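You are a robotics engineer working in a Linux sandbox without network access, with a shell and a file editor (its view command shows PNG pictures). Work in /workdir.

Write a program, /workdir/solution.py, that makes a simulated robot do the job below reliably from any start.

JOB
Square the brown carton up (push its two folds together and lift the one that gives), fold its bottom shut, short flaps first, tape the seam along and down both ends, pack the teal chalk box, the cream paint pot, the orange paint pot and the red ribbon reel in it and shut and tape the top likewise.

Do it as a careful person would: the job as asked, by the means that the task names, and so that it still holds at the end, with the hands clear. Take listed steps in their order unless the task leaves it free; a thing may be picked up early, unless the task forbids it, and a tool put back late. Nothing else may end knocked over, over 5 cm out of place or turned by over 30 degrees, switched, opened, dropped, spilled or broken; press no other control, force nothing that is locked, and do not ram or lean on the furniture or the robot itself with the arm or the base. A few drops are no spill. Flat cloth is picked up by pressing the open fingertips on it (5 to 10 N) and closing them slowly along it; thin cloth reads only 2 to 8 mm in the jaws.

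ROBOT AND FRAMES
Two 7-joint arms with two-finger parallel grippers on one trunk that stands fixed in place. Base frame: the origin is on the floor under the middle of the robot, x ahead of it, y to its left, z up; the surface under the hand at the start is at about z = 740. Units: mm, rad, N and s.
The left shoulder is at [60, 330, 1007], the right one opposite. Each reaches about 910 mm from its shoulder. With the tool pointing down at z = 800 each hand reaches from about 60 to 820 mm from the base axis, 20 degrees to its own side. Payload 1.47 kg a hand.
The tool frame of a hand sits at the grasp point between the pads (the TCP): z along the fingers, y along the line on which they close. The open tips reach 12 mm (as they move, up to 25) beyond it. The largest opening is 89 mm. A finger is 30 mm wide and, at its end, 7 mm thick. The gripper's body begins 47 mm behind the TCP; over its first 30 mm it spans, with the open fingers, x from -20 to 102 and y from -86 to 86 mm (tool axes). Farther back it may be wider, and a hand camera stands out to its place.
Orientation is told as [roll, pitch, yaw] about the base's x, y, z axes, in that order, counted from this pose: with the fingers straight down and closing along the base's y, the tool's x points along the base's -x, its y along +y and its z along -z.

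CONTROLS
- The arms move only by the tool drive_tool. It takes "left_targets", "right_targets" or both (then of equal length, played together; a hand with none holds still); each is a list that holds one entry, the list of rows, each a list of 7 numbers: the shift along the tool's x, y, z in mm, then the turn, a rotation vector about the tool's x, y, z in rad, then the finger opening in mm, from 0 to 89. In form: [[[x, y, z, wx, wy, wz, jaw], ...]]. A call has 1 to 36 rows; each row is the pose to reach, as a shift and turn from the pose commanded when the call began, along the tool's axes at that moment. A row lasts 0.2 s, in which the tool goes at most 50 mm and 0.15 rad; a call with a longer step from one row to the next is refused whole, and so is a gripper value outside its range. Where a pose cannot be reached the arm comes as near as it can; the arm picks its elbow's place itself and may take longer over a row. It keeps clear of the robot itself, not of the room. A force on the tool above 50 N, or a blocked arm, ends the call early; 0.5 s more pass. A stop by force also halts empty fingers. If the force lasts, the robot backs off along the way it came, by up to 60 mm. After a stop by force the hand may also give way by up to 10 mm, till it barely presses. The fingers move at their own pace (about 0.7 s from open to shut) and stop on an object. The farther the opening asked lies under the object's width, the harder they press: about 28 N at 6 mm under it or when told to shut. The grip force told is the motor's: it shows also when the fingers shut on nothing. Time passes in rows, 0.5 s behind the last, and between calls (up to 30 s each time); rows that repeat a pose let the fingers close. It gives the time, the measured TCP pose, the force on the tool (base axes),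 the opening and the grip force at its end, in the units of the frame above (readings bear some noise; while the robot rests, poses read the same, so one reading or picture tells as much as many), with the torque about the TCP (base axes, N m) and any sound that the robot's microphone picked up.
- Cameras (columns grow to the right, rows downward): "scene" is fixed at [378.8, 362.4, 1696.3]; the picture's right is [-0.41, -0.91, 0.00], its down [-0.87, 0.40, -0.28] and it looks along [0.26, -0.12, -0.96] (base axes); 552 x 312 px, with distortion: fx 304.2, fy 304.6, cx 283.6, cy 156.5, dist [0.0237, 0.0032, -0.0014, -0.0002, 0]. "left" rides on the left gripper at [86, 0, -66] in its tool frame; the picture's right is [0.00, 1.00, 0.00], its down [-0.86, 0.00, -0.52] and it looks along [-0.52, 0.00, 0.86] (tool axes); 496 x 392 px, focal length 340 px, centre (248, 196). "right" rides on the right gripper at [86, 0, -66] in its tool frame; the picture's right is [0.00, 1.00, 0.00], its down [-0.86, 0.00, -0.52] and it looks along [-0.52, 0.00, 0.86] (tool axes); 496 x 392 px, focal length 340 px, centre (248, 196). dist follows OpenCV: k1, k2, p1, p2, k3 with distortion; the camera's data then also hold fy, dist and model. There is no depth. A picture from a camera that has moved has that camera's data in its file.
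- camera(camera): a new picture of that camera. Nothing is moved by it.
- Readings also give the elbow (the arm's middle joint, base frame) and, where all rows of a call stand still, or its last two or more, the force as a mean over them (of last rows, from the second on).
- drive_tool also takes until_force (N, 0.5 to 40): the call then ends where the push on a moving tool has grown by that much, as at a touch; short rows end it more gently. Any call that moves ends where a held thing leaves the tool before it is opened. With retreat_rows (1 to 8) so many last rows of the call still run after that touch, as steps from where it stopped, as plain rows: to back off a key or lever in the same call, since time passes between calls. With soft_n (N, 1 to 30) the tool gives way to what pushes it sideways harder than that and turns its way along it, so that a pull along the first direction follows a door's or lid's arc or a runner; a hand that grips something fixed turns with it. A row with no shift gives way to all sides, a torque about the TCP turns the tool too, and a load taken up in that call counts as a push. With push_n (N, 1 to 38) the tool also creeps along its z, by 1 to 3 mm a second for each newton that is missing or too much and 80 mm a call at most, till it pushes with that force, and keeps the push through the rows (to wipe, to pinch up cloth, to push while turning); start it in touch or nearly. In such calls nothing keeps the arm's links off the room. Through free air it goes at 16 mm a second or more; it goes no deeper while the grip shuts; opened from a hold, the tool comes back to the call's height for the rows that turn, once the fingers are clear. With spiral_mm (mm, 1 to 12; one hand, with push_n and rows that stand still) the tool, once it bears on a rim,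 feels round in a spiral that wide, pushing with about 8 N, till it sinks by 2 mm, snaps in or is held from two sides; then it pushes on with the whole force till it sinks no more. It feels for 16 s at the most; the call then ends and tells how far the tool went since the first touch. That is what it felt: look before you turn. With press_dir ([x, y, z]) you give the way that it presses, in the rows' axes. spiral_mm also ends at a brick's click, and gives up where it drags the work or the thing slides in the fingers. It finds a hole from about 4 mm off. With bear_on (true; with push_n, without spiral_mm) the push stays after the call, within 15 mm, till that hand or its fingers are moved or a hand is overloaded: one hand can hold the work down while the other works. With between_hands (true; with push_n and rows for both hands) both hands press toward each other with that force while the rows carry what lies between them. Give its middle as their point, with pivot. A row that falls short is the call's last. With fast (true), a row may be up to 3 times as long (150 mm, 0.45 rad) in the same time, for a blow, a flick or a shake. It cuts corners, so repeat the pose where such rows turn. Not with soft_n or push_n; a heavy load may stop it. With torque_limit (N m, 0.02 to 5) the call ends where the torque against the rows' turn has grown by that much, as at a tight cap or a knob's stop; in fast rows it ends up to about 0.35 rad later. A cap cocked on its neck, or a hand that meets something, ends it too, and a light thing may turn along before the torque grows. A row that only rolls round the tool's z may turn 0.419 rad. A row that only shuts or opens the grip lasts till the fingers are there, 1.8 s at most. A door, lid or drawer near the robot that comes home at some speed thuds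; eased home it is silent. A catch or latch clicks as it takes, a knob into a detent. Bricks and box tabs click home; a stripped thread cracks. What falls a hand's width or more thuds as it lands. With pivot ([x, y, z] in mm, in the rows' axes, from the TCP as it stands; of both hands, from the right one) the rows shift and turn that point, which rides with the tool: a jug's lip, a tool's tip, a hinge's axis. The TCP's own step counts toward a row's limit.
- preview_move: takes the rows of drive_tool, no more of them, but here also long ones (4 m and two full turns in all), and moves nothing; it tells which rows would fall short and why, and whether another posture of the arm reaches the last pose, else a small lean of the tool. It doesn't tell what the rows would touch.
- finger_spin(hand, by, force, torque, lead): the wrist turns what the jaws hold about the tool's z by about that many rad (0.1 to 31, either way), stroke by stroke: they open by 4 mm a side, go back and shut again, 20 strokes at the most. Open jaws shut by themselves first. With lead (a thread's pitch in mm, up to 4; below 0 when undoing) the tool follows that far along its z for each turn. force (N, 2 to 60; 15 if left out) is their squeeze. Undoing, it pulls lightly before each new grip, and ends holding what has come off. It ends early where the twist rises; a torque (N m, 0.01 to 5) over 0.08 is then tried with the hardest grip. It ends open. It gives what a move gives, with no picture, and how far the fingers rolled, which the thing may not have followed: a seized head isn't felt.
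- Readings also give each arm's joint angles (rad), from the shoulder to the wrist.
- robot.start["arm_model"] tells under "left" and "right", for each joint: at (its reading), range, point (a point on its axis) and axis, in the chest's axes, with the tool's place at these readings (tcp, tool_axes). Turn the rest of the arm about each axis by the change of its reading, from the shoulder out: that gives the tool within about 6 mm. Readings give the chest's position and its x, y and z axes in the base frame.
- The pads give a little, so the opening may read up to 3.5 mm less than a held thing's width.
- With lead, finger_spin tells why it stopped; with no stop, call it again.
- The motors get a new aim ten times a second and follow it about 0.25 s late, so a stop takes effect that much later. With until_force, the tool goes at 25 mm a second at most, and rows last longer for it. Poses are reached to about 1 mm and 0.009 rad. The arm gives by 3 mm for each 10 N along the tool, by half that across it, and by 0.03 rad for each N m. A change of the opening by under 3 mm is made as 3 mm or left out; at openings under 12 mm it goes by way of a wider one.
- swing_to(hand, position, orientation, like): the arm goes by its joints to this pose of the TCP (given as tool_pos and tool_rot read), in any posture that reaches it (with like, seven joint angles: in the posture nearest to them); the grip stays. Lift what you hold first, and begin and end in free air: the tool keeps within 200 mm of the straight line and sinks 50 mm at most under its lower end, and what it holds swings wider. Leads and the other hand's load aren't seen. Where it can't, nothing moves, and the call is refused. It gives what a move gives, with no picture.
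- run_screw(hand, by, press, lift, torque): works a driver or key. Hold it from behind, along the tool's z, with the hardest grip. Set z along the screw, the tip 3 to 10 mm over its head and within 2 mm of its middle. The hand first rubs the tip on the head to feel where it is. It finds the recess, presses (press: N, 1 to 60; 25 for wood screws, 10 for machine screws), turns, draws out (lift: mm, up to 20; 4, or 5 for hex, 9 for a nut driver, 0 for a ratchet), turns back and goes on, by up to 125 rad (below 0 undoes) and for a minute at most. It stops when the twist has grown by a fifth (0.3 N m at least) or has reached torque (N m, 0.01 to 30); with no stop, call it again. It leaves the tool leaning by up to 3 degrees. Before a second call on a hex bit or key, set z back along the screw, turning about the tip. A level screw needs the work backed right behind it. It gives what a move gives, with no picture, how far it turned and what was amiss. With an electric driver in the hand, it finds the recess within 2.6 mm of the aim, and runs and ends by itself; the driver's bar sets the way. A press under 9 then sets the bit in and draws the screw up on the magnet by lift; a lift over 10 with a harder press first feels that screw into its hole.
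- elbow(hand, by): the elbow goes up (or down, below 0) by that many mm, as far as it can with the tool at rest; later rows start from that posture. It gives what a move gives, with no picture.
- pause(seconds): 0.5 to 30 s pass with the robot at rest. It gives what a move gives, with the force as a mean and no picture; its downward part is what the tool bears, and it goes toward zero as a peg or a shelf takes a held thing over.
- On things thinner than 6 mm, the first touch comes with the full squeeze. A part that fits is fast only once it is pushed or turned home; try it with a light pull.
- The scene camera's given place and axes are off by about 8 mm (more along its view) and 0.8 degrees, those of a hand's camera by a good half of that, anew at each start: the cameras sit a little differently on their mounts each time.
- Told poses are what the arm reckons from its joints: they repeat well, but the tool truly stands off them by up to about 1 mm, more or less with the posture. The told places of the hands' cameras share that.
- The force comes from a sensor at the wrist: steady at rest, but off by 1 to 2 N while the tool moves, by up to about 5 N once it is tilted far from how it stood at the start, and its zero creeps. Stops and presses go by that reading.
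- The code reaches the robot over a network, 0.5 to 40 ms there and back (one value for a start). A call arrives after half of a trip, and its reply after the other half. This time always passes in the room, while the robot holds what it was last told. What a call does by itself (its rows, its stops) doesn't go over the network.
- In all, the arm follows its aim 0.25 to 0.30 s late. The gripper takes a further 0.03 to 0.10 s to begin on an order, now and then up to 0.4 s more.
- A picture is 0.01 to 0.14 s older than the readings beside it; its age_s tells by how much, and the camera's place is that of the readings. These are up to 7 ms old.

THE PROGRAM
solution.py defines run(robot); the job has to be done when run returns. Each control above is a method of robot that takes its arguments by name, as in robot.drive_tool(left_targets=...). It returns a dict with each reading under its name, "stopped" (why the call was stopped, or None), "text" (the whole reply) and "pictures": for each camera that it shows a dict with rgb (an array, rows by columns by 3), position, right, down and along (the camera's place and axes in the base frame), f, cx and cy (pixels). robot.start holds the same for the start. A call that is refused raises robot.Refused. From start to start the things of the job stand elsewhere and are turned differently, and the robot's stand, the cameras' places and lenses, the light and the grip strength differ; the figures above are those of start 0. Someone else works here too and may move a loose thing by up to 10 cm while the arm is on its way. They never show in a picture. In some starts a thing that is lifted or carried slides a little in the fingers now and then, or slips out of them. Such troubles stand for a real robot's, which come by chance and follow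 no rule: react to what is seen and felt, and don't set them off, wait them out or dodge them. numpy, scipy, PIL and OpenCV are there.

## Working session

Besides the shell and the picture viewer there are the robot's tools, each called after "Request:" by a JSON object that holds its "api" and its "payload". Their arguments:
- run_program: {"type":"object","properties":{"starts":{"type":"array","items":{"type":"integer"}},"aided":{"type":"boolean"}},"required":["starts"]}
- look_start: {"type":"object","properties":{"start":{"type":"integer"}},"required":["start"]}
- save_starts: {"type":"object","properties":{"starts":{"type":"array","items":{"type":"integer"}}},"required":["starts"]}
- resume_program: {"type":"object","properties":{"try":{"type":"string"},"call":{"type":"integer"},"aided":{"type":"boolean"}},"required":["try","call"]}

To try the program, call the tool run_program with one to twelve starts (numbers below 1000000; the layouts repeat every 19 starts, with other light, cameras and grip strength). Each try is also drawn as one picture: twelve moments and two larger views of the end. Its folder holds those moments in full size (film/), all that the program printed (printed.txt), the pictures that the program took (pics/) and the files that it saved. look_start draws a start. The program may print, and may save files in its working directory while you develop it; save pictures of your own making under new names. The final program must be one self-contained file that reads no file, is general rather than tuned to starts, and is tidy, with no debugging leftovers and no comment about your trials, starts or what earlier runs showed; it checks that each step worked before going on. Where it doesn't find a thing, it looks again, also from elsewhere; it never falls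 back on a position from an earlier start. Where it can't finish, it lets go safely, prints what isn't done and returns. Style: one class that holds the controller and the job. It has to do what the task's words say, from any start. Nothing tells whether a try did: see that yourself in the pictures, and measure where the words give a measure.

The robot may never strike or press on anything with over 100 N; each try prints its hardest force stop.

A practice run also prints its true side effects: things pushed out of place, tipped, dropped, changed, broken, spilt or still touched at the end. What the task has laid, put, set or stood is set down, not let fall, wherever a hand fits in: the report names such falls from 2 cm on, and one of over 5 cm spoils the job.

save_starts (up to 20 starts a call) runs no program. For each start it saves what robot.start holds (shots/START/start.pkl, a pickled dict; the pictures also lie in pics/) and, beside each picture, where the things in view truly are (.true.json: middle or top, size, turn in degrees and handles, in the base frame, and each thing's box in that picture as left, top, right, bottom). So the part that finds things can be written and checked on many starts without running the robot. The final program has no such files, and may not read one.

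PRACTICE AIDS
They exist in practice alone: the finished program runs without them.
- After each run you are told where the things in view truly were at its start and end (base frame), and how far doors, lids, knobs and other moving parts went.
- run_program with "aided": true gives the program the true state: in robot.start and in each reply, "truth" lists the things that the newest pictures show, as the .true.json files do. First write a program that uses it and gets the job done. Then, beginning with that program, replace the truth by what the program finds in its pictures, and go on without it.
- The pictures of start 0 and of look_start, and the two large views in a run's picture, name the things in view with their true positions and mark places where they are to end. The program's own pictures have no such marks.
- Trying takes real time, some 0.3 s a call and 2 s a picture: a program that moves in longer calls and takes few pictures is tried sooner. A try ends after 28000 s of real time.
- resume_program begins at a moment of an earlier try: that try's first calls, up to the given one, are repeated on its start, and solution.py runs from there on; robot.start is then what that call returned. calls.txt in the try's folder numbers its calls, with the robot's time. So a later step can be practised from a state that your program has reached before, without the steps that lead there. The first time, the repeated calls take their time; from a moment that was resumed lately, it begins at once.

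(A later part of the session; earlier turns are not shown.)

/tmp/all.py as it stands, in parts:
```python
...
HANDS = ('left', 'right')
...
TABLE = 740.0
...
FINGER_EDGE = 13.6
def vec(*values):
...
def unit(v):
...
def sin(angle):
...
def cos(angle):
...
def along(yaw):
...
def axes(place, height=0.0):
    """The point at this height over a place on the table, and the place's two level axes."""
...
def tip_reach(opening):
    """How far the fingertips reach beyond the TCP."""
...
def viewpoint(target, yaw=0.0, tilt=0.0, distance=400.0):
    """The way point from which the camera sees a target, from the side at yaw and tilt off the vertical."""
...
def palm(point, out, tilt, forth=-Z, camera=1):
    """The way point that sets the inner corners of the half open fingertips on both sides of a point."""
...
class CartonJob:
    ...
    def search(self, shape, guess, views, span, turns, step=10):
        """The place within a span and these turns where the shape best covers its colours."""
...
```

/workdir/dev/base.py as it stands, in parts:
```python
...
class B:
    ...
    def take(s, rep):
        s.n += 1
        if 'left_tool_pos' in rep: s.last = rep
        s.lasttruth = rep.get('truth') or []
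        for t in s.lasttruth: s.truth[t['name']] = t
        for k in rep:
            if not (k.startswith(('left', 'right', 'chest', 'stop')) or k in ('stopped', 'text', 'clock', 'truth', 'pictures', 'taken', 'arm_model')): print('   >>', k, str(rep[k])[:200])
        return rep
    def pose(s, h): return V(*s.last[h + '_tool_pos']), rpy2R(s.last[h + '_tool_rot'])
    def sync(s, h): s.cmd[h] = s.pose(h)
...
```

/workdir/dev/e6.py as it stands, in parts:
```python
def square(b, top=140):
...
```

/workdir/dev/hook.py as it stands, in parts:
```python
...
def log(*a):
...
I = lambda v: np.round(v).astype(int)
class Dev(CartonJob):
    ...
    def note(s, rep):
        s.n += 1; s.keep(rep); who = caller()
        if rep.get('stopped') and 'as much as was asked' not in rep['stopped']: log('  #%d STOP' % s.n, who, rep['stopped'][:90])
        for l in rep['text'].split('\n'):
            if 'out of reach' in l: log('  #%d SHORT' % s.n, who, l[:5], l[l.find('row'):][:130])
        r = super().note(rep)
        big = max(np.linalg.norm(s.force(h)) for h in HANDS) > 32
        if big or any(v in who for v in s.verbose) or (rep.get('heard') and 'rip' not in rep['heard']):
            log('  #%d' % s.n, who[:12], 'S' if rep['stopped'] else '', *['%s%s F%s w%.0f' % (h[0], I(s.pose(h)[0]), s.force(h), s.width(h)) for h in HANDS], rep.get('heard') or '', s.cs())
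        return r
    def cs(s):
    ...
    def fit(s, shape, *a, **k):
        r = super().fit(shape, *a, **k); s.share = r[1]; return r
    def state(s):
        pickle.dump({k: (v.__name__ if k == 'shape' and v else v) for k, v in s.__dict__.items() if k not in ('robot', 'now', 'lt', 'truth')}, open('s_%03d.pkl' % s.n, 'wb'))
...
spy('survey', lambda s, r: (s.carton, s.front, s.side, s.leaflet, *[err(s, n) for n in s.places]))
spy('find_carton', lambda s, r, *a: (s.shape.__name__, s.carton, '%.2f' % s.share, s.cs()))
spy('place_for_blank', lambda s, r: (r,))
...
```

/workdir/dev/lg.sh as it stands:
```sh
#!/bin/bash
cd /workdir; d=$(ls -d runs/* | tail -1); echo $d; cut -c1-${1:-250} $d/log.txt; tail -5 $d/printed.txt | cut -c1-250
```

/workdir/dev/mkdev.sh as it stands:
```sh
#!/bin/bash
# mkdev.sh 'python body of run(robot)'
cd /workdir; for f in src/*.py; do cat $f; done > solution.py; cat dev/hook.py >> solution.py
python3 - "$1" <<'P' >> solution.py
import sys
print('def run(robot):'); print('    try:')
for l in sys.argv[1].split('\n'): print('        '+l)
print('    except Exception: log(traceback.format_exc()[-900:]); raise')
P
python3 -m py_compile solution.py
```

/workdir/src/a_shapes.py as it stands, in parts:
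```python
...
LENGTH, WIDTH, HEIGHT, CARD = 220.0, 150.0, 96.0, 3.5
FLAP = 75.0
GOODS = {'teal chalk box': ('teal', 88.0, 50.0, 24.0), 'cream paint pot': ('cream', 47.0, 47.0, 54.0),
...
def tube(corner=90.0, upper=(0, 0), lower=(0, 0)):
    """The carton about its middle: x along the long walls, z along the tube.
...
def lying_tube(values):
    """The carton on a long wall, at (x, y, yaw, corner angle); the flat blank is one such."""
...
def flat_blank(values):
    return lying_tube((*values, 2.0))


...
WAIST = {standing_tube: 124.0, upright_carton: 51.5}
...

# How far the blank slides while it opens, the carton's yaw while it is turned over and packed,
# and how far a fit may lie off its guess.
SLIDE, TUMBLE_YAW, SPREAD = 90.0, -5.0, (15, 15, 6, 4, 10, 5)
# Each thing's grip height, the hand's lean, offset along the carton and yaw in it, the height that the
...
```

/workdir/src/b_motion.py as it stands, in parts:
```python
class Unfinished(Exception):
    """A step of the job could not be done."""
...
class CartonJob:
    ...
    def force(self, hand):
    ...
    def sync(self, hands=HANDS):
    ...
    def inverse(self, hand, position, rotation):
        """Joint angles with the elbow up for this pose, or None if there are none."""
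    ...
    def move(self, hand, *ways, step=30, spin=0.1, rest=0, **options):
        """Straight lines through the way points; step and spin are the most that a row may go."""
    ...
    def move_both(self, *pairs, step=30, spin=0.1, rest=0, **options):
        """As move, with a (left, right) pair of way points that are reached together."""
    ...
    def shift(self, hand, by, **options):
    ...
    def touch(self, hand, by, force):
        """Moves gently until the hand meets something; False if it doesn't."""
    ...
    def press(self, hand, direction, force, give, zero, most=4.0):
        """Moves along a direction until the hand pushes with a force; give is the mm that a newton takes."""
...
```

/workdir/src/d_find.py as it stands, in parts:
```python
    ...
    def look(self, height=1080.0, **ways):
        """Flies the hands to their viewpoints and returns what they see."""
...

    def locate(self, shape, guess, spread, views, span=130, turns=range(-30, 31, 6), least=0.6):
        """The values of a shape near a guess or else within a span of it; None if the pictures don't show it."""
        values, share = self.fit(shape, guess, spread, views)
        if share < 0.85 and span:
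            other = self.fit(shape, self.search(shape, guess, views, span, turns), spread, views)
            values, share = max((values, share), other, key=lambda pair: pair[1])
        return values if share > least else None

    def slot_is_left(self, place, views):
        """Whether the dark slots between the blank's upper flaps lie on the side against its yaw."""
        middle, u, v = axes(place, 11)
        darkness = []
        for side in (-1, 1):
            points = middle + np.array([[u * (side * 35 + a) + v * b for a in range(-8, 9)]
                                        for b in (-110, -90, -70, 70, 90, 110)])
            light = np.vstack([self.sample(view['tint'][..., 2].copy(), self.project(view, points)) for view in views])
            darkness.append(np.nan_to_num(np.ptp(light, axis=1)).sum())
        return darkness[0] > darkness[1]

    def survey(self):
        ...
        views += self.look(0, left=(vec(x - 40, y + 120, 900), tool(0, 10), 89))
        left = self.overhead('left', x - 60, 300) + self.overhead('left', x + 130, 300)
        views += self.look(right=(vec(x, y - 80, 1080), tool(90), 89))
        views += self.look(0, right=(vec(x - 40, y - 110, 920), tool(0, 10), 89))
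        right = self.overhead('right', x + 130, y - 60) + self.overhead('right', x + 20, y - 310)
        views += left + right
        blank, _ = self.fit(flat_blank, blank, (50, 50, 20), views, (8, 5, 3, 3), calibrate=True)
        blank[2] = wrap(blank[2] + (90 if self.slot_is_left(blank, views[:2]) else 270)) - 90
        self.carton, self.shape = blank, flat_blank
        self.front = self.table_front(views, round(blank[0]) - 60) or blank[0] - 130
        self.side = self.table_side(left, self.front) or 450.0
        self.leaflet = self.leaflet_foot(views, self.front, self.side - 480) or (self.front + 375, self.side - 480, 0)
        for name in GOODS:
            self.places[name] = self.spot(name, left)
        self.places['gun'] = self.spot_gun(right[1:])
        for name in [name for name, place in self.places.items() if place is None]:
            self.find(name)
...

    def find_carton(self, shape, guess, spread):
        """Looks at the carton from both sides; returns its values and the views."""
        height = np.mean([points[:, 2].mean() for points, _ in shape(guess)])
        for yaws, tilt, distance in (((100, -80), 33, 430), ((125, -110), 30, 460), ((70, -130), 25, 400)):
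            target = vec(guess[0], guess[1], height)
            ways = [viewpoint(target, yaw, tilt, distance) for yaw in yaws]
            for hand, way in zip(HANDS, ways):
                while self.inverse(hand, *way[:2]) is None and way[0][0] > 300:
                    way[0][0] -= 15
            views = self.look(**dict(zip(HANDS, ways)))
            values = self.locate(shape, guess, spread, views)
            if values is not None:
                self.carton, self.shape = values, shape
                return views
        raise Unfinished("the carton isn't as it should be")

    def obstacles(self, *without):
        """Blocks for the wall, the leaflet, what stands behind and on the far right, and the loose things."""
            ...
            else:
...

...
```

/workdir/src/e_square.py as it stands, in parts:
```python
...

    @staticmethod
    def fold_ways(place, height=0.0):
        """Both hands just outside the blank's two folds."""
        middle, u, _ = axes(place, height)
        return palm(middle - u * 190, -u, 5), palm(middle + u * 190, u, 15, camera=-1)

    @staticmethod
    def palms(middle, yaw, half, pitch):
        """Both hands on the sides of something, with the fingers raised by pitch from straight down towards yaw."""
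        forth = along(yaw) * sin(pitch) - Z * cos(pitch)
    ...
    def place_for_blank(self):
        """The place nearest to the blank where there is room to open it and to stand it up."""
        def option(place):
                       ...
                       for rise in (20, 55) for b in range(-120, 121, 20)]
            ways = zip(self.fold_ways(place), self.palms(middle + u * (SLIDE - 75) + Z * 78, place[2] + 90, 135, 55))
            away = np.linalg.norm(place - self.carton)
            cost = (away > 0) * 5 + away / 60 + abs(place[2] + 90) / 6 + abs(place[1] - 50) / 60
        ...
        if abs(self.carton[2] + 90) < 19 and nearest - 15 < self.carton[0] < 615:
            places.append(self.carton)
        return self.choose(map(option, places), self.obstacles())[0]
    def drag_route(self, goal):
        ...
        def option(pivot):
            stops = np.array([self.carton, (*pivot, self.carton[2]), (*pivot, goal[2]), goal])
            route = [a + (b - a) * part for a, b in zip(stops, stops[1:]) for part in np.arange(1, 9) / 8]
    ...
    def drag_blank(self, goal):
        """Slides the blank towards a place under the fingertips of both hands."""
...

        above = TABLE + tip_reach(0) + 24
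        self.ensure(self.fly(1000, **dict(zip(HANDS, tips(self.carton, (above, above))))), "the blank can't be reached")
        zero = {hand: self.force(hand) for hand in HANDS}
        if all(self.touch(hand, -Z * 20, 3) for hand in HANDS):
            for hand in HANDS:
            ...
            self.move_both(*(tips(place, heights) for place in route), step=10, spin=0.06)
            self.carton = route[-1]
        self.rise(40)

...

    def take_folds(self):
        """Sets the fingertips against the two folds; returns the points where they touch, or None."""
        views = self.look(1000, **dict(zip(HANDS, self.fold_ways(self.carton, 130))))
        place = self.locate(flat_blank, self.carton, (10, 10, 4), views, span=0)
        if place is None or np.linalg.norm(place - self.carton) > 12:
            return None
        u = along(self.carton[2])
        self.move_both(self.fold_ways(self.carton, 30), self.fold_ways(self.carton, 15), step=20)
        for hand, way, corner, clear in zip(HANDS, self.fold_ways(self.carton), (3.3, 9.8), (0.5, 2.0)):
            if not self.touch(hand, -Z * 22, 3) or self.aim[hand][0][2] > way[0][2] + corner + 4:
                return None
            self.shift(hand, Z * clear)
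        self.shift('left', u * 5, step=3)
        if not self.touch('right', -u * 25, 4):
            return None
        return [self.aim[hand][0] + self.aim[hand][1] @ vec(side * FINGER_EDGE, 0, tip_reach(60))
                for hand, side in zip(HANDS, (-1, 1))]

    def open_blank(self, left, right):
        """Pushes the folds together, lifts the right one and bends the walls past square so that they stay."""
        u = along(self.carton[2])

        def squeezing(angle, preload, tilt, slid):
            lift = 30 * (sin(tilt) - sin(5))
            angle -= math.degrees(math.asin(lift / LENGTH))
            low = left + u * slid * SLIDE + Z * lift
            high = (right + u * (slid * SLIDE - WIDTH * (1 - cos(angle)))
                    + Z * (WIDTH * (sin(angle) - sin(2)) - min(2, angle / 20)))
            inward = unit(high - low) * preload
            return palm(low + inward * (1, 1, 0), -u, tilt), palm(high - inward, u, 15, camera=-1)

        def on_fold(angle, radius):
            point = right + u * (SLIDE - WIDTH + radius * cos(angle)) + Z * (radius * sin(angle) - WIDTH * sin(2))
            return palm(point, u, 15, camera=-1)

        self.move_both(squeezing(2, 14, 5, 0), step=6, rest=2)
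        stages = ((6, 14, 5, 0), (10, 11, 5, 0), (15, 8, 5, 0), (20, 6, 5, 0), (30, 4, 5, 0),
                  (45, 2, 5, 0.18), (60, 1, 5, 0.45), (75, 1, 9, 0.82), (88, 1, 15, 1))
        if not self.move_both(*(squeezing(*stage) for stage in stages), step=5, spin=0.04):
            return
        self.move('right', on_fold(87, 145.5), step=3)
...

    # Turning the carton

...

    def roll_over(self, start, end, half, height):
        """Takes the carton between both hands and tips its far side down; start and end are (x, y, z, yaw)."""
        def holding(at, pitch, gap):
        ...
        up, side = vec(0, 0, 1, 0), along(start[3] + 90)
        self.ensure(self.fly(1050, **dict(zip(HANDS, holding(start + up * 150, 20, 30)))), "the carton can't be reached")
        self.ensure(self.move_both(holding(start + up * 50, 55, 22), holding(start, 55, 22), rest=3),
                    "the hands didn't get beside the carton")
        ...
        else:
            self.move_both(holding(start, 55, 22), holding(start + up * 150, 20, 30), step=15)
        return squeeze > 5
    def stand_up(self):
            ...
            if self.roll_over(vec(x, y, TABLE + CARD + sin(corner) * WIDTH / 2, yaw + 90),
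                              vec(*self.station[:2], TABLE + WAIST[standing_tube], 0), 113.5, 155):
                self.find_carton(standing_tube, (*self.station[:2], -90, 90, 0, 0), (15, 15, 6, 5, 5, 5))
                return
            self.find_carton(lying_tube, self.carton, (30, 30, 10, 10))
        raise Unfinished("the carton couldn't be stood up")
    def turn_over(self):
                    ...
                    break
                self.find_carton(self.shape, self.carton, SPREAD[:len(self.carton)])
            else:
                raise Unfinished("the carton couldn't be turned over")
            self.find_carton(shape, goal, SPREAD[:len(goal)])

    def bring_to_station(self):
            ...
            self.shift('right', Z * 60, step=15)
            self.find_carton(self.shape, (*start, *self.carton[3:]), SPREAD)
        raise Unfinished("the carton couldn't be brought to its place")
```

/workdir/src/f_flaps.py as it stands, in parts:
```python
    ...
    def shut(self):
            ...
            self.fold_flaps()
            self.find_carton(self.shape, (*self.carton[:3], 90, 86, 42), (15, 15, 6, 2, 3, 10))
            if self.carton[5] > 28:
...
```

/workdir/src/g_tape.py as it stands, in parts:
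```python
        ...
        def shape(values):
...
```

Request:
{"api": "run_program", "payload": {"starts": [1], "aided": true}}

```text
start 1: the program ran to its end; ended at 170 s after 77 calls; force stops 0; side effects: none; picture: runs/051_start1/film.png
truly, at the start (base frame, mm): brown carton middle [499.0, 70.0, 742.0], turned -95.0 degrees; teal chalk box middle [579.0, 355.0, 752.0], turned 55.0 degrees; brown carton inside top [457.0, 73.0, 819.0], turned -95.0 degrees; cream paint pot middle [490.0, 285.0, 767.0], turned 79.0 degrees; orange paint pot middle [388.0, 333.0, 767.0], turned 154.0 degrees; red ribbon reel middle [592.0, 251.0, 755.0], turned 109.0 degrees; brown carton back wall middle [487.0, -80.0, 751.0], turned to 178.0 degrees (shut 90.0, open 0.0); brown carton back bottom flap middle [401.0, -73.0, 751.0], turned to 0.0 degrees (shut 90.0, open 0.0); brown carton back top flap middle [573.0, -87.0, 751.0], turned to 0.0 degrees (shut 90.0, open 0.0); brown carton front bottom flap middle [413.0, 76.0, 742.0], turned to -0.0 degrees (shut 90.0, open 0.0); brown carton left wall middle [502.0, 105.0, 748.0], turned to 2.0 degrees (shut 90.0, open 0.0); brown carton left bottom flap middle [420.0, 111.0, 748.0], turned to 0.0 degrees (shut 90.0, open 0.0); brown carton front top flap middle [585.0, 63.0, 742.0], turned to -0.0 degrees (shut 90.0, open 0.0); red tape gun middle [459.0, -300.0, 769.0], turned 14.0 degrees; brown carton left top flap middle [584.0, 98.0, 748.0], turned to 0.0 degrees (shut 90.0, open 0.0); carton leaflet middle [784.0, 4.0, 873.0], turned -85.0 degrees
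truly, at the end (base frame, mm): brown carton middle [415.0, 152.0, 742.0], turned -85.0 degrees; teal chalk box middle [579.0, 355.0, 752.0], turned 55.0 degrees; brown carton inside top [373.0, 149.0, 818.0], turned -85.0 degrees; cream paint pot middle [489.0, 292.0, 767.0], turned 80.0 degrees; orange paint pot middle [388.0, 333.0, 767.0], turned 154.0 degrees; red ribbon reel middle [592.0, 251.0, 755.0], turned 109.0 degrees; brown carton back wall middle [425.0, 39.0, 843.0], turned to 139.7 degrees (shut 90.0, open 0.0); brown carton back bottom flap middle [338.0, 31.0, 843.0], turned to -1.1 degrees (shut 90.0, open 0.0); brown carton back top flap middle [511.0, 46.0, 843.0], turned to 0.1 degrees (shut 90.0, open 0.0); brown carton right wall middle [429.0, -15.0, 791.0], turned to 40.3 degrees (shut 90.0, open 0.0); brown carton right bottom flap middle [347.0, -22.0, 791.0], turned to 1.3 degrees (shut 90.0, open 0.0); brown carton left top flap middle [492.0, 213.0, 793.0], turned to 0.4 degrees (shut 90.0, open 0.0); brown carton left wall middle [410.0, 206.0, 794.0], turned to 40.3 degrees (shut 90.0, open 0.0); brown carton right top flap middle [511.0, -8.0, 791.0], turned to -0.0 degrees (shut 90.0, open 0.0)
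truly, parts that move: brown carton back wall turns from 90 (shut) to 0 (open) degrees: 178 at the start, 52.3 to 178 on the way, 139.7 at the end; brown carton back bottom flap turns from 90 (shut) to 0 (open) degrees: 0 at the start, -1.2 to 0.1 on the way, -1.1 at the end; brown carton back top flap turns from 90 (shut) to 0 (open) degrees: 0 at the start, 0 to 0.1 on the way, 0.1 at the end; brown carton front bottom flap turns from 90 (shut) to 0 (open) degrees: -0 at the start, -0 to 0.1 on the way, 0 at the end; brown carton left wall turns from 90 (shut) to 0 (open) degrees: 2 at the start, 2 to 127.7 on the way, 40.3 at the end; brown carton left bottom flap turns from 90 (shut) to 0 (open) degrees: 0 at the start, 0 to 1.7 on the way, 1.5 at the end; brown carton front top flap turns from 90 (shut) to 0 (open) degrees: -0 at the start, -0 to 0.2 on the way, 0.2 at the end; brown carton left top flap turns from 90 (shut) to 0 (open) degrees: 0 at the start, 0 to 0.4 on the way, 0.4 at the end
Stopped: the carton isn't as it should be. Not done: standing it up, creasing the short flaps, shutting the bottom, taping the bottom, turning it over, packing, shutting the top, taping the top.
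```

```bash
cd /workdir; dev/lg.sh 180
```

```text
runs/051_start1
#22 survey [492.3  -5.4 -94.6] 236.0 474.0 (692.0, -6.0, 4) tea[-1  0 -1] cre[-1  0  0] ora[-1  0  0] red[-1  0  0] gun[ 0 -1  0]
#22 place_for_blank [420.  24. -90.]
#37 find_carton flat_blank [421.8  24.3 -90.9] 0.98 C[423  99 742] y-91 t0 lW=2
#37 place_for_blank [421.8  24.3 -90.9]
#47 take_folds 372.49591204561995 0.75
  #48 open_blank<s  l[427 226 763] F[ 0.1 27.3  1.7] w60 r[ 420 -179  766] F[ -1.7 -27.3   3.5] w61  C[424 100 742] y-91 t0 lW=2
  #49 open_blank<s  l[425 152 764] F[0.2 4.9 0. ] w60 r[ 420 -140  907] F[-0.5 -3.   3.7] w60  C[422  21 744] y-91 t1 lW=79
  #50 open_blank<s  l[427 144 764] F[ 0.  11.7  2.6] w60 r[ 420 -132  910] F[-0.1 -9.   4.5] w60  C[423  11 745] y-91 t2 lW=87
  #51 open_blank<s  l[427 144 764] F[-0.1 12.5  2.4] w60 r[ 421 -131  910] F[-0.7 -9.6  6.3] w61  C[423  11 745] y-91 t2 lW=87
  #52 open_blank<s  l[425 189 964] F[ 0.2 -0.1 -0.4] w60 r[ 420 -128  910] F[ 0.8 -2.1  5. ] w60  C[423  16 742] y-91 t0 lW=85
  #53 STOP open_blank<square_up stopped in row 19 (right hand): the held thing left the tool; the commanded pose is now th
  #53 open_blank<s S l[425 189 964] F[ 0.3 -0.1 -0.1] w60 r[420 -38 883] F[-0.4 -0.8  0.7] w60  C[423  30 742] y-91 t0 lW=118
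  #54 open_blank<s  l[425 189 964] F[ 0.1  0.  -0.3] w60 r[421  -8 856] F[ 0.3 -0.9  0.8] w60  C[423  52 742] y-91 t0 lW=128
  #55 open_blank<s  l[425 189 964] F[0.2 0.  0.1] w60 r[ 419 -146  906] F[ 0.1 -0.2 -0.1] w60  C[424  81 742] y-91 t0 lW=71
  #56 open_blank<s  l[425 189 964] F[-0.2 -0.2 -0.1] w60 r[ 419 -155  916] F[-0.1  0.  -0.1] w60  C[424  81 742] y-91 t0 lW=71
#60 find_carton lying_tube [422.9  56.6 -91.2  70.3] 0.91 lW=71
#60 place_for_carton [455.  45. -25.]
  #61 roll_over<st  l[422 221 977] F[ 0.   0.3 -0.2] w60 r[ 415 -108  976] F[ 0.1 -0.7 -0.2] w60  lW=71
  #62 roll_over<st  l[416 213 822] F[0.4 1.1 0.5] w60 r[408 -99 822] F[ 0.5 -1.2 -0.4] w60  lW=28
  #63 roll_over<st  l[414 196 823] F[0.4 6.2 3.2] w62 r[408 -83 822] F[-0.5 -7.9  0.1] w60  lW=31 rB=2
  #64 roll_over<st  l[414 193 824] F[-0.2 13.9  7.8] w62 r[408 -82 820] F[ -0.4 -16.4  -0.5] w60  bB=-1 lB=2 lW=30 rB=3
  #65 roll_over<st  l[463 175 880] F[ 0.  -0.9 -0.2] w60 r[463 -86 880] F[-0.5 -0.7  0.5] w60  bB=-1 lB=2 lW=43 rB=1
  #66 roll_over<st  l[462 182 875] F[-0.1 -1.   0.1] w60 r[463 -92 876] F[-0.1  0.1 -0.6] w60  bB=-1 lB=2 lW=40 rB=1
  #67 roll_over<st  l[455 214 998] F[-0.3  0.   0. ] w60 r[ 455 -124  997] F[ 0.5 -0.3 -0.8] w60  bB=-1 lB=2 lW=40 rB=1
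#67 roll_over True
#76 find_carton RAISED Unfinished("the carton isn't as it should be") C[415 152 742] y-85 t0 bB=-1 lB=2 lW=40 rB=1
Stopped: the carton isn't as it should be. Not done: standing it up, creasing the short flaps, shutting the bottom, taping the bottom, turning it over, packing, shutting the top, taping the top.
```

```bash
cd /workdir && grep -l "left off" runs/*/log.txt; cut -c1-170 runs/017_start1/log.txt | head -40; grep -h "press\|left off\|\[95\|\[125" runs/01[5-9]*/log.txt runs/02*/log.txt | cut -c1-170 | head -30
```

```text
runs/008_start16/log.txt
runs/016_start1/log.txt
runs/017_start1/log.txt
#9 push S l[510 197 763] F[ 0.6  0.6 -0.1] w60 | r[ 474 -208  766] F[-0.2 -0.9 -0.5] w60 | C[499  70 742] y-95 t0 lW=2
[-0.  -0.1  3.1] [-0.5 -0.5  9.6] 370.4211098604968
#10 (2, 14, 5)  l[511 196 763] F[ 1.6 20.9  1.8] w60 | r[ 475 -207  766] F[ -3.  -21.9   3.3] w61 | C[500  70 742] y-95 t0 lW=2
#11 (10, 11, 5)  l[512 197 762] F[ 2.  16.6  1.5] w60 | r[ 475 -205  785] F[ -1.3 -17.3   1. ] w60 | C[500  71 742] y-95 t0 lW=9
STOP stopped in row 6 (right hand): the held thing left the tool; the commanded pose 
#13 (20, 6, 5)  l[511 197 762] F[ 2.1 13.9  0.5] w60 | r[ 476 -199  811] F[ -1.5 -13.    2.1] w61 | C[500  71 742] y-95 t0 lW=19.3
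#14 (60, 1, 5, 50)  l[506 147 762] F[ 1.2  6.  -0.4] w60 | r[ 477 -183  891] F[-1.1 -3.9  3.7] w60 | C[496  19 742] y-94 t0 lW=61.2
#15 (88, 1, 15, 110)  l[503  93 765] F[ 1.8  9.7 -1.2] w60 | r[ 477 -179  911] F[-1.4 -8.6  3.1] w60 | C[491 -47 746] y-95 t2 lW=90.8
#16 press  l[503  93 764] F[ 1.9 10.3 -1.2] w60 | r[ 477 -178  910] F[-3.2 -8.9  7. ] w60 | C[491 -47 745] y-95 t2 lW=90.9
#17 left off  l[506 157 965] F[ 0.1  0.1 -0.1] w60 | r[ 478 -174  911] F[-1.  -0.9  6. ] w60 | C[491 -46 742] y-94 t0 lW=90.5
#18 [95, 105, 115]  r[ 483 -105  895] F[-0.3 -0.3  1.2] w60 | C[491 -46 742] y-94 t0 lW=118.2
#19 [125, 135, 140]  r[491 -55 868] F[-2.  -6.2 17.9] w62 | C[498 -32 742] y-95 t0 lW=135
STOP stopped in row 4 (right hand): the held thing left the tool; the commanded pose 
#21 125  r[485 -84 882] F[-0.2 -0.2 -0.2] w59 | C[498 -23 742] y-95 t0 lW=120.8
#22 110  r[ 482 -118  900] F[ 0.3 -0.4 -0.4] w59 | C[498 -23 742] y-95 t0 lW=104.7
#23 100  r[ 480 -143  906] F[-0.2  0.  -0.1] w59 | C[498 -22 742] y-95 t0 lW=94.7
#24 90  r[ 478 -168  909] F[-0.3 -0.2  0. ] w59 | C[498 -22 742] y-95 t0 lW=84.5
#25 80  r[ 475 -194  907] F[ 0.1  0.2 -0.4] w58 | C[498 -22 742] y-95 t0 lW=82
#26   l[506 157 965] F[ 0.2 -0.1 -0.1] w60 | r[ 474 -204  917] F[-0.2 -0.2 -0.6] w58 | C[498 -22 742] y-95 t0 lW=82
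#28   l[506 157 965] F[0.  0.1 0.1] w60 | r[ 475 -204  967] F[ 0.3 -0.3 -0.9] w58 | C[498 -22 742] y-95 t0 lW=82
{'stopped': None, 'text': 'every row is in reach', 'every row is in reach': '', 'truth': [{'name': 'brown carton', 'centre': [498.0, -22.0, 742.0], 'size': [220.0, 96.0, 
#29   l[506 157 965] F[0.  0.1 0.1] w60 | r[ 475 -204  967] F[ 0.3 -0.3 -0.9] w58 | C[498 -22 742] y-95 t0 lW=82
   >> hardest press of base, trunk or arm so far 63 N
   >> hardest press of base, trunk or arm so far 63 N
   >> hardest press of base, trunk or arm so far 63 N
   >> hardest press of base, trunk or arm so far 63 N
   >> hardest press of base, trunk or arm so far 63 N
   >> hardest press of base, trunk or arm so far 63 N
   >> hardest press of base, trunk or arm so far 63 N
   >> hardest press of base, trunk or arm so far 63 N
#17 press  l[506 142 766] F[ 0.8  5.7 -1.5] w60 | r[ 483 -122  911] F[-1.9 -5.8  5.6] w60 | C[495   7 747] y-94 t3 lW=92.6
#18 left off  l[510 210 965] F[ 0.1 -0.4 -0.2] w60 | r[ 483 -120  911] F[-0.2 -1.1  4.3] w59 | C[495   8 742] y-94 t0 lW=90.6
#16 press  l[503  93 764] F[ 1.9 10.3 -1.2] w60 | r[ 477 -178  910] F[-3.2 -8.9  7. ] w60 | C[491 -47 745] y-95 t2 lW=90.9
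#17 left off  l[506 157 965] F[ 0.1  0.1 -0.1] w60 | r[ 478 -174  911] F[-1.  -0.9  6. ] w60 | C[491 -46 742] y-94 t0 lW=90.5
#18 [95, 105, 115]  r[ 483 -105  895] F[-0.3 -0.3  1.2] w60 | C[491 -46 742] y-94 t0 lW=118.2
#19 [125, 135, 140]  r[491 -55 868] F[-2.  -6.2 17.9] w62 | C[498 -32 742] y-95 t0 lW=135
('press', 0) N 0.6 up -0.4  T/.2 0.0 w 22.0 [-3.6  2.2 17.3]
('press', 4) N 2.3 up -0.4  T/.2 -2.1 w 22.0 [-3.8  2.1 17.1]
('press', 6) N 2.8 up -0.7  T/.2 -2.5 w 22.0 [-3.7  2.1 17.4]
('press', 8) N 3.7 up -0.7  T/.2 -3.1 w 22.0 [-3.6  2.  17.5]
('press', 10) N 4.3 up -0.8  T/.2 -3.9 w 22.0 [-3.7  2.  17.2]
```

```bash
cd /workdir && python3 - <<'E'
p='src/e_square.py'; s=open(p).read()
a=s.index("    @staticmethod\n    def fold_ways"); b=s.index("    @staticmethod\n    def palms")
s=s[:a]+'''    @staticmethod
    def fold_ways(values, height=0.0):
        """Both hands just outside the two folds of the lying tube."""
        middle, u, _ = axes(values, height)
        half = u * (LENGTH / 2 + WIDTH / 2 * cos(values[3]) + 5)
        rise = Z * WIDTH * (sin(values[3]) - sin(FLAT))
        return palm(middle - half, -u, 5), palm(middle + half + rise, u, 15, camera=-1)

'''+s[b:]
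s=s.replace("ways = zip(self.fold_ways(place), self.palms(middle + u * (SLIDE - 75) + Z * 78, place[2] + 90, 135, 55))",
"ways = zip(self.fold_ways((*place, FLAT)),\n                       self.palms(middle + u * (SLIDE - 75) + Z * 78, place[2] + 90, 140, 55))")
s=s.replace("away = np.linalg.norm(place - self.carton)","away = np.linalg.norm(place - self.carton[:3])")
s=s.replace("places.append(self.carton)","places.append(self.carton[:3])")
s=s.replace("stops = np.array([self.carton, (*pivot","stops = np.array([self.carton[:3], (*pivot")
s=s.replace("above = TABLE + tip_reach(0) + 24","above = TABLE + tip_reach(0) + 20 + WIDTH * sin(self.carton[3])")
s=s.replace("self.touch(hand, -Z * 20, 3) for hand","self.touch(hand, -Z * 22, 3) for hand")
s=s.replace("            self.carton = route[-1]\n","            self.carton[:3] = route[-1]\n")
a=s.index("    def take_folds"); b=s.index("    # Turning the carton")
s=s[:a]+'''    def take_folds(self):
        """Sets the fingertips against the two folds; returns the points where they touch, or None."""
        views = self.look(1000, **dict(zip(HANDS, self.fold_ways(self.carton, 130))))
        values = self.locate(lying_tube, self.carton, (10, 10, 4, 1), views, span=0, least=0.5)
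        if values is None or np.linalg.norm(values - self.carton) > 12:
            return None
        u = along(self.carton[2])
        self.move_both(self.fold_ways(self.carton, 30), self.fold_ways(self.carton, 12), step=20)
        for hand, way, corner, clear in zip(HANDS, self.fold_ways(self.carton), (3.3, 9.8), (0.5, 2.0)):
            if hand == 'left' or self.carton[3] < FLAT + 2:
                if not self.touch(hand, -Z * 19, 3) or self.aim[hand][0][2] > way[0][2] + corner + 4:
                    return None
                self.shift(hand, Z * clear)
        self.shift('left', u * 5, step=3)
        if not self.touch('right', -u * 25, 4 if self.carton[3] < 15 else 1.5):
            return None
        return [self.aim[hand][0] + self.aim[hand][1] @ vec(side * FINGER_EDGE, 0, tip_reach(60))
                for hand, side in zip(HANDS, (-1, 1))]

    def open_tube(self, left, right, slide):
        """Pushes the folds together and lifts the right one until the walls stand upright."""
        u, start = along(self.carton[2]), max(FLAT, self.carton[3])
        hinge = right - (u * cos(start) + Z * sin(start)) * WIDTH

        def squeezing(angle, preload, tilt, slid):
            lift = 30 * (sin(tilt) - sin(5))
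            angle -= math.degrees(math.asin(lift / LENGTH))
            low = left + u * slid * slide + Z * lift
            high = hinge + u * slid * slide + (u * cos(angle) + Z * sin(angle)) * WIDTH - Z * min(2, angle / 20)
            inward = unit(high - low) * preload
            return palm(low + inward * (1, 1, 0), -u, tilt), palm(high - inward, u, 15, camera=-1)

        stages = [(6, 13, 5, 0), (10, 11, 5, 0), (15, 8, 5, 0), (20, 6, 5, 0), (30, 4, 5, 0),
                  (45, 2, 5, 0.18), (60, 1, 5, 0.45), (75, 1, 9, 0.82), (88, 1, 15, 1)]
        stages = [stage for stage in stages if stage[0] > start]
        self.move_both(squeezing(start, stages[0][1], 5, 0), step=6, rest=2)
        if not self.move_both(*(squeezing(*stage) for stage in stages), step=5, spin=0.04):
            return False
        return self.move('right', palm(hinge + u * (slide + 7) + Z * 144.5, u, 15, camera=-1), step=3)

    def bend_past_square(self, corner):
        """The left hand takes over on the upper wall and leans the tube over, so that it springs back to square."""
        u = along(self.carton[2])
        landing = vec(*corner[:2], TABLE + WIDTH + 2 * CARD + 9.8) + u * 60
        start = self.aim['left'][0]
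        self.move('left', (start - u * 12 - Z * 3,), (start - u * 28 + Z * 60,), (start - u * 28 + Z * 185,),
                  palm(landing + Z * 20, -u, 15), step=20, rest=3)
        zero = self.force('left')
        self.move('left', palm(landing - Z * 2, -u, 15), step=5, rest=3)
        self.press('left', -Z, 11, 0.3, zero)
        start = self.aim['right'][0]
        self.move('right', (start + u * 20 + Z * 5,), (start + u * 40 + Z * 60,), step=10)

        def arc(first, angles):
            return [(self.aim['left'][0] + (u * (cos(a) - cos(first)) + Z * (sin(a) - sin(first))) * WIDTH,)
                    for a in angles]

        self.move('left', *arc(87, range(89, 142, 2)), step=6, rest=4, push_n=11,
                  press_dir=[float(value) for value in -self.aim['left'][1][2]])
        self.sync()
        self.shift('left', Z * 2)
        self.move('left', *arc(135, range(132, 94, -3)), step=8)
        self.shift('left', Z * 25, step=5)

    def square_up(self):
        for _ in range(10):
            if 74 < self.carton[3] < 108:
                return
            flat = self.carton[3] < 12
            goal = self.place_for_blank() if flat else self.carton[:3]
            guesses = [self.carton]
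            if not np.array_equal(goal, self.carton[:3]):
                self.drag_blank(goal)
            else:
                slide = SLIDE if flat else 0.0
                folds = self.take_folds()
                if folds and self.open_tube(*folds, slide):
                    u = along(self.carton[2])
                    self.bend_past_square(folds[0] + u * slide)
                    guesses = [(*(folds[0] + u * (slide + 105 + 75 * cos(corner)))[:2], self.carton[2], corner)
                               for corner in (82, 60, 40, 20, FLAT)]
                self.rise(50)
            self.find_carton(lying_tube, *guesses, spread=(20, 20, 8, 10 if len(guesses) > 1 or not flat else 0.5))
        raise Unfinished("the carton didn't open")

'''+s[b:]
s=s.replace('''    def roll_over(self, start, end, half, height):''','''    def roll_over(self, start, end, half, height, clear=22.0):''')
s=s.replace("holding(start + up * 150, 20, 30)","holding(start + up * 150, 20, clear + 8)").replace("holding(start + up * 50, 55, 22), holding(start, 55, 22)","holding(start + up * 50, 55, clear), holding(start, 55, clear)").replace("self.move_both(holding(start, 55, 22), holding(start + up * 150","self.move_both(holding(start, 55, clear), holding(start + up * 150")
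s=s.replace("vec(*self.station[:2], TABLE + WAIST[standing_tube], 0), 113.5, 155):","vec(*self.station[:2], TABLE + WAIST[standing_tube], 0), 113.5, 155,\n                              18 + WIDTH / 2 * abs(cos(corner))):")
s=s.replace("90, 0, 0), (15, 15, 6, 5, 5, 5))","90, 0, 0))").replace("self.find_carton(lying_tube, self.carton, (30, 30, 10, 10))","self.find_carton(lying_tube, self.carton)")
s=s.replace(", SPREAD[:len(self.carton)])",")").replace(", SPREAD[:len(goal)])",")").replace(", SPREAD)",")")
open(p,'w').write(s)
for p in ('src/f_flaps.py','src/g_tape.py','src/h_pack.py'):
    s=open(p).read(); s=s.replace(", SPREAD)",")").replace("), (15, 15, 6, 2,","), spread=(15, 15, 6, 2,"); open(p,'w').write(s)
p='src/a_shapes.py'; s=open(p).read()
s=s.replace("FLAP = 75.0","FLAP, FLAT = 75.0, 2.0").replace("lying_tube((*values, 2.0))","lying_tube((*values, FLAT))")
s=s.replace("SLIDE, TUMBLE_YAW, SPREAD = 90.0, -5.0, (15, 15, 6, 4, 10, 5)","SLIDE, TUMBLE_YAW = 90.0, -5.0").replace(""" turned over and packed,
# and how far a fit may lie off its guess.""",""" turned over and packed.""").replace("opens, the carton's","opens, and the carton's")
open(p,'w').write(s)
p='src/d_find.py'; s=open(p).read()
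s=s.replace("self.carton, self.shape = blank, flat_blank","self.carton, self.shape = vec(*blank, FLAT), lying_tube")
a=s.index("    def find_carton"); b=s.index("    def obstacles")
s=s[:a]+'''    def find_carton(self, shape, *guesses, spread=(15, 15, 6, 4, 10, 5)):
        """Looks at the carton from both sides and notes how it stands; returns the views."""
        spread = spread[:len(guesses[0])]
        target = np.mean([points.mean(axis=0) for points, _ in shape(guesses[0])], axis=0)
        for yaws, tilt, distance in (((100, -80), 33, 430), ((125, -110), 30, 460), ((70, -130), 25, 400)):
            ways = [viewpoint(target, yaw, tilt, distance) for yaw in yaws]
            for hand, way in zip(HANDS, ways):
                while self.inverse(hand, *way[:2]) is None and way[0][0] > 300:
                    way[0][0] -= 15
            views = self.look(**dict(zip(HANDS, ways)))
            values = self.locate(shape, guesses, spread, views)
            if values is not None:
                self.carton, self.shape = values, shape
                return views
        raise Unfinished("the carton isn't as it should be")

'''+s[b:]
a=s.index("    def locate"); b=s.index("    def slot_is_left")
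s=s[:a]+'''    def locate(self, shape, guesses, spread, views, span=130, least=0.6):
        """The values of a shape near one of the guesses or within a span of it; None if the pictures don't show it."""
        best = (least, None)
        for wide, guess in itertools.product((0, span) if span else (0,), guesses):
            if best[0] < 0.85:
                start = self.search(shape, guess, views, wide, range(-30, 31, 6)) if wide else guess
                values, share = self.fit(shape, start, spread, views)
                if share > best[0]:
                    best = (share, values)
        return best[1]

'''+s[b:]
open(p,'w').write(s)
p='src/e_square.py'; s=open(p).read()
s=s.replace("self.locate(lying_tube, self.carton, (10, 10, 4, 1)","self.locate(lying_tube, [self.carton], (10, 10, 4, 1)")
open(p,'w').write(s)
p='dev/hook.py'; s=open(p).read()
s=s.replace("        r = super().note(rep)\n","""        for k in rep:
            if 'hardest' in k and rep[k] != s.__dict__.get('hard'): s.hard = rep[k]; log('  #%d >>' % s.n, who, k, rep[k], I(vec(*rep['left_elbow'])), I(vec(*rep['right_elbow'])))
        r = super().note(rep)
""")
s=s.replace("""    def state(s):""","""    def locate(s, *a, **k):
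        s.shares = []; return super().locate(*a, **k)
    def state(s):""").replace("s.share = r[1]; return r","s.share = r[1]; s.__dict__.setdefault('shares', []).append(round(float(r[1]), 2)); return r")
s=s.replace("s.carton, '%.2f' % s.share, s.cs()","s.carton, s.shares, s.cs()")
open(p,'w').write(s)
E
grep -n "find_carton" src/*.py | cut -c1-170
dev/mkdev.sh "j=Dev(robot); j.verbose=('open_tube','bend_past','roll_over','lay_tape','take_gun','fold_flaps','hold_flaps','put_gun','put_in'); j.work()"
```

```text
src/d_find.py:124:    def find_carton(self, shape, *guesses, spread=(15, 15, 6, 4, 10, 5)):
src/e_square.py:155:            self.find_carton(lying_tube, *guesses, spread=(20, 20, 8, 10 if len(guesses) > 1 or not flat else 0.5))
src/e_square.py:217:                self.find_carton(standing_tube, (*self.station[:2], -90, 90, 0, 0))
src/e_square.py:219:            self.find_carton(lying_tube, self.carton)
src/e_square.py:232:                self.find_carton(self.shape, self.carton)
src/e_square.py:235:            self.find_carton(shape, goal)
src/e_square.py:256:            self.find_carton(self.shape, (*start, *self.carton[3:]))
src/f_flaps.py:15:        self.find_carton(self.shape, (*self.carton[:4], 62, 0))
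src/f_flaps.py:62:            self.find_carton(self.shape, (*self.carton[:3], 90, 86, 42), spread=(15, 15, 6, 2, 3, 10))
src/g_tape.py:135:        views = self.find_carton(self.shape, (*self.carton[:3], 90, 90, 90), spread=(15, 15, 6, 2, 1, 5))
src/h_pack.py:56:        self.find_carton(self.shape, self.carton)
```

Request:
{"api": "run_program", "payload": {"starts": [1], "aided": true}}

```text
start 1: the program ran to its end; ended at 449 s after 209 calls; force stops 0; side effects: pressed on wallx- with the arm or base; picture: runs/052_start1/film.png
truly, at the start (base frame, mm): brown carton middle [499.0, 70.0, 742.0], turned -95.0 degrees; teal chalk box middle [579.0, 355.0, 752.0], turned 55.0 degrees; brown carton inside top [457.0, 73.0, 819.0], turned -95.0 degrees; cream paint pot middle [490.0, 285.0, 767.0], turned 79.0 degrees; orange paint pot middle [388.0, 333.0, 767.0], turned 154.0 degrees; red ribbon reel middle [592.0, 251.0, 755.0], turned 109.0 degrees; brown carton back wall middle [487.0, -80.0, 751.0], turned to 178.0 degrees (shut 90.0, open 0.0); brown carton back bottom flap middle [401.0, -73.0, 751.0], turned to 0.0 degrees (shut 90.0, open 0.0); brown carton back top flap middle [573.0, -87.0, 751.0], turned to 0.0 degrees (shut 90.0, open 0.0); brown carton front bottom flap middle [413.0, 76.0, 742.0], turned to -0.0 degrees (shut 90.0, open 0.0); brown carton left wall middle [502.0, 105.0, 748.0], turned to 2.0 degrees (shut 90.0, open 0.0); brown carton left bottom flap middle [420.0, 111.0, 748.0], turned to 0.0 degrees (shut 90.0, open 0.0); brown carton front top flap middle [585.0, 63.0, 742.0], turned to -0.0 degrees (shut 90.0, open 0.0); red tape gun middle [459.0, -300.0, 769.0], turned 14.0 degrees; brown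 carton left top flap middle [584.0, 98.0, 748.0], turned to 0.0 degrees (shut 90.0, open 0.0); carton leaflet middle [784.0, 4.0, 873.0], turned -85.0 degrees
truly, at the end (base frame, mm): teal chalk box middle [579.0, 355.0, 752.0], turned 55.0 degrees; brown carton inside top [386.0, 75.0, 818.0], turned -91.0 degrees; cream paint pot middle [490.0, 285.0, 767.0], turned 79.0 degrees; orange paint pot middle [388.0, 333.0, 767.0], turned 154.0 degrees; red ribbon reel middle [592.0, 251.0, 755.0], turned 109.0 degrees; brown carton back wall middle [425.0, -58.0, 817.0], turned to 151.7 degrees (shut 90.0, open 0.0); brown carton back top flap middle [511.0, -60.0, 817.0], turned to 0.0 degrees (shut 90.0, open 0.0); brown carton back bottom flap middle [338.0, -55.0, 817.0], turned to 0.0 degrees (shut 90.0, open 0.0); brown carton left wall middle [429.0, 119.0, 781.0], turned to 28.3 degrees (shut 90.0, open 0.0); brown carton left bottom flap middle [347.0, 121.0, 781.0], turned to 0.0 degrees (shut 90.0, open 0.0); brown carton right wall middle [424.0, -103.0, 778.0], turned to 28.3 degrees (shut 90.0, open 0.0); brown carton right top flap middle [506.0, -105.0, 777.0], turned to -0.0 degrees (shut 90.0, open 0.0); brown carton left top flap middle [512.0, 117.0, 781.0], turned to 0.0 degrees (shut 90.0, open 0.0); brown carton right bottom flap middle [341.0, -100.0, 777.0], turned to -0.0 degrees (shut 90.0, open 0.0); red tape gun middle [459.0, -300.0, 769.0], turned 14.0 degrees; brown carton front bottom flap middle [342.0, 77.0, 742.0], turned to 0.0 degrees (shut 90.0, open 0.0)
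truly, parts that move: brown carton back wall turns from 90 (shut) to 0 (open) degrees: 178 at the start, 90.6 to 178 on the way, 151.7 at the end; brown carton back bottom flap turns from 90 (shut) to 0 (open) degrees: 0 at the start, 0 to 0 on the way, 0 at the end; brown carton back top flap turns from 90 (shut) to 0 (open) degrees: 0 at the start, 0 to 0 on the way, 0 at the end; brown carton front bottom flap turns from 90 (shut) to 0 (open) degrees: -0 at the start, -0 to -0 on the way, 0 at the end; brown carton left wall turns from 90 (shut) to 0 (open) degrees: 2 at the start, 2 to 89.4 on the way, 28.3 at the end; brown carton left bottom flap turns from 90 (shut) to 0 (open) degrees: 0 at the start, 0 to 0 on the way, 0 at the end; brown carton front top flap turns from 90 (shut) to 0 (open) degrees: -0 at the start, -0 to 0.1 on the way, 0.1 at the end; brown carton left top flap turns from 90 (shut) to 0 (open) degrees: 0 at the start, 0 to 0 on the way, 0 at the end
Stopped: the carton didn't open. Not done: squaring the carton up, standing it up, creasing the short flaps, shutting the bottom, taping the bottom, turning it over, packing, shutting the top, taping the top.
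```

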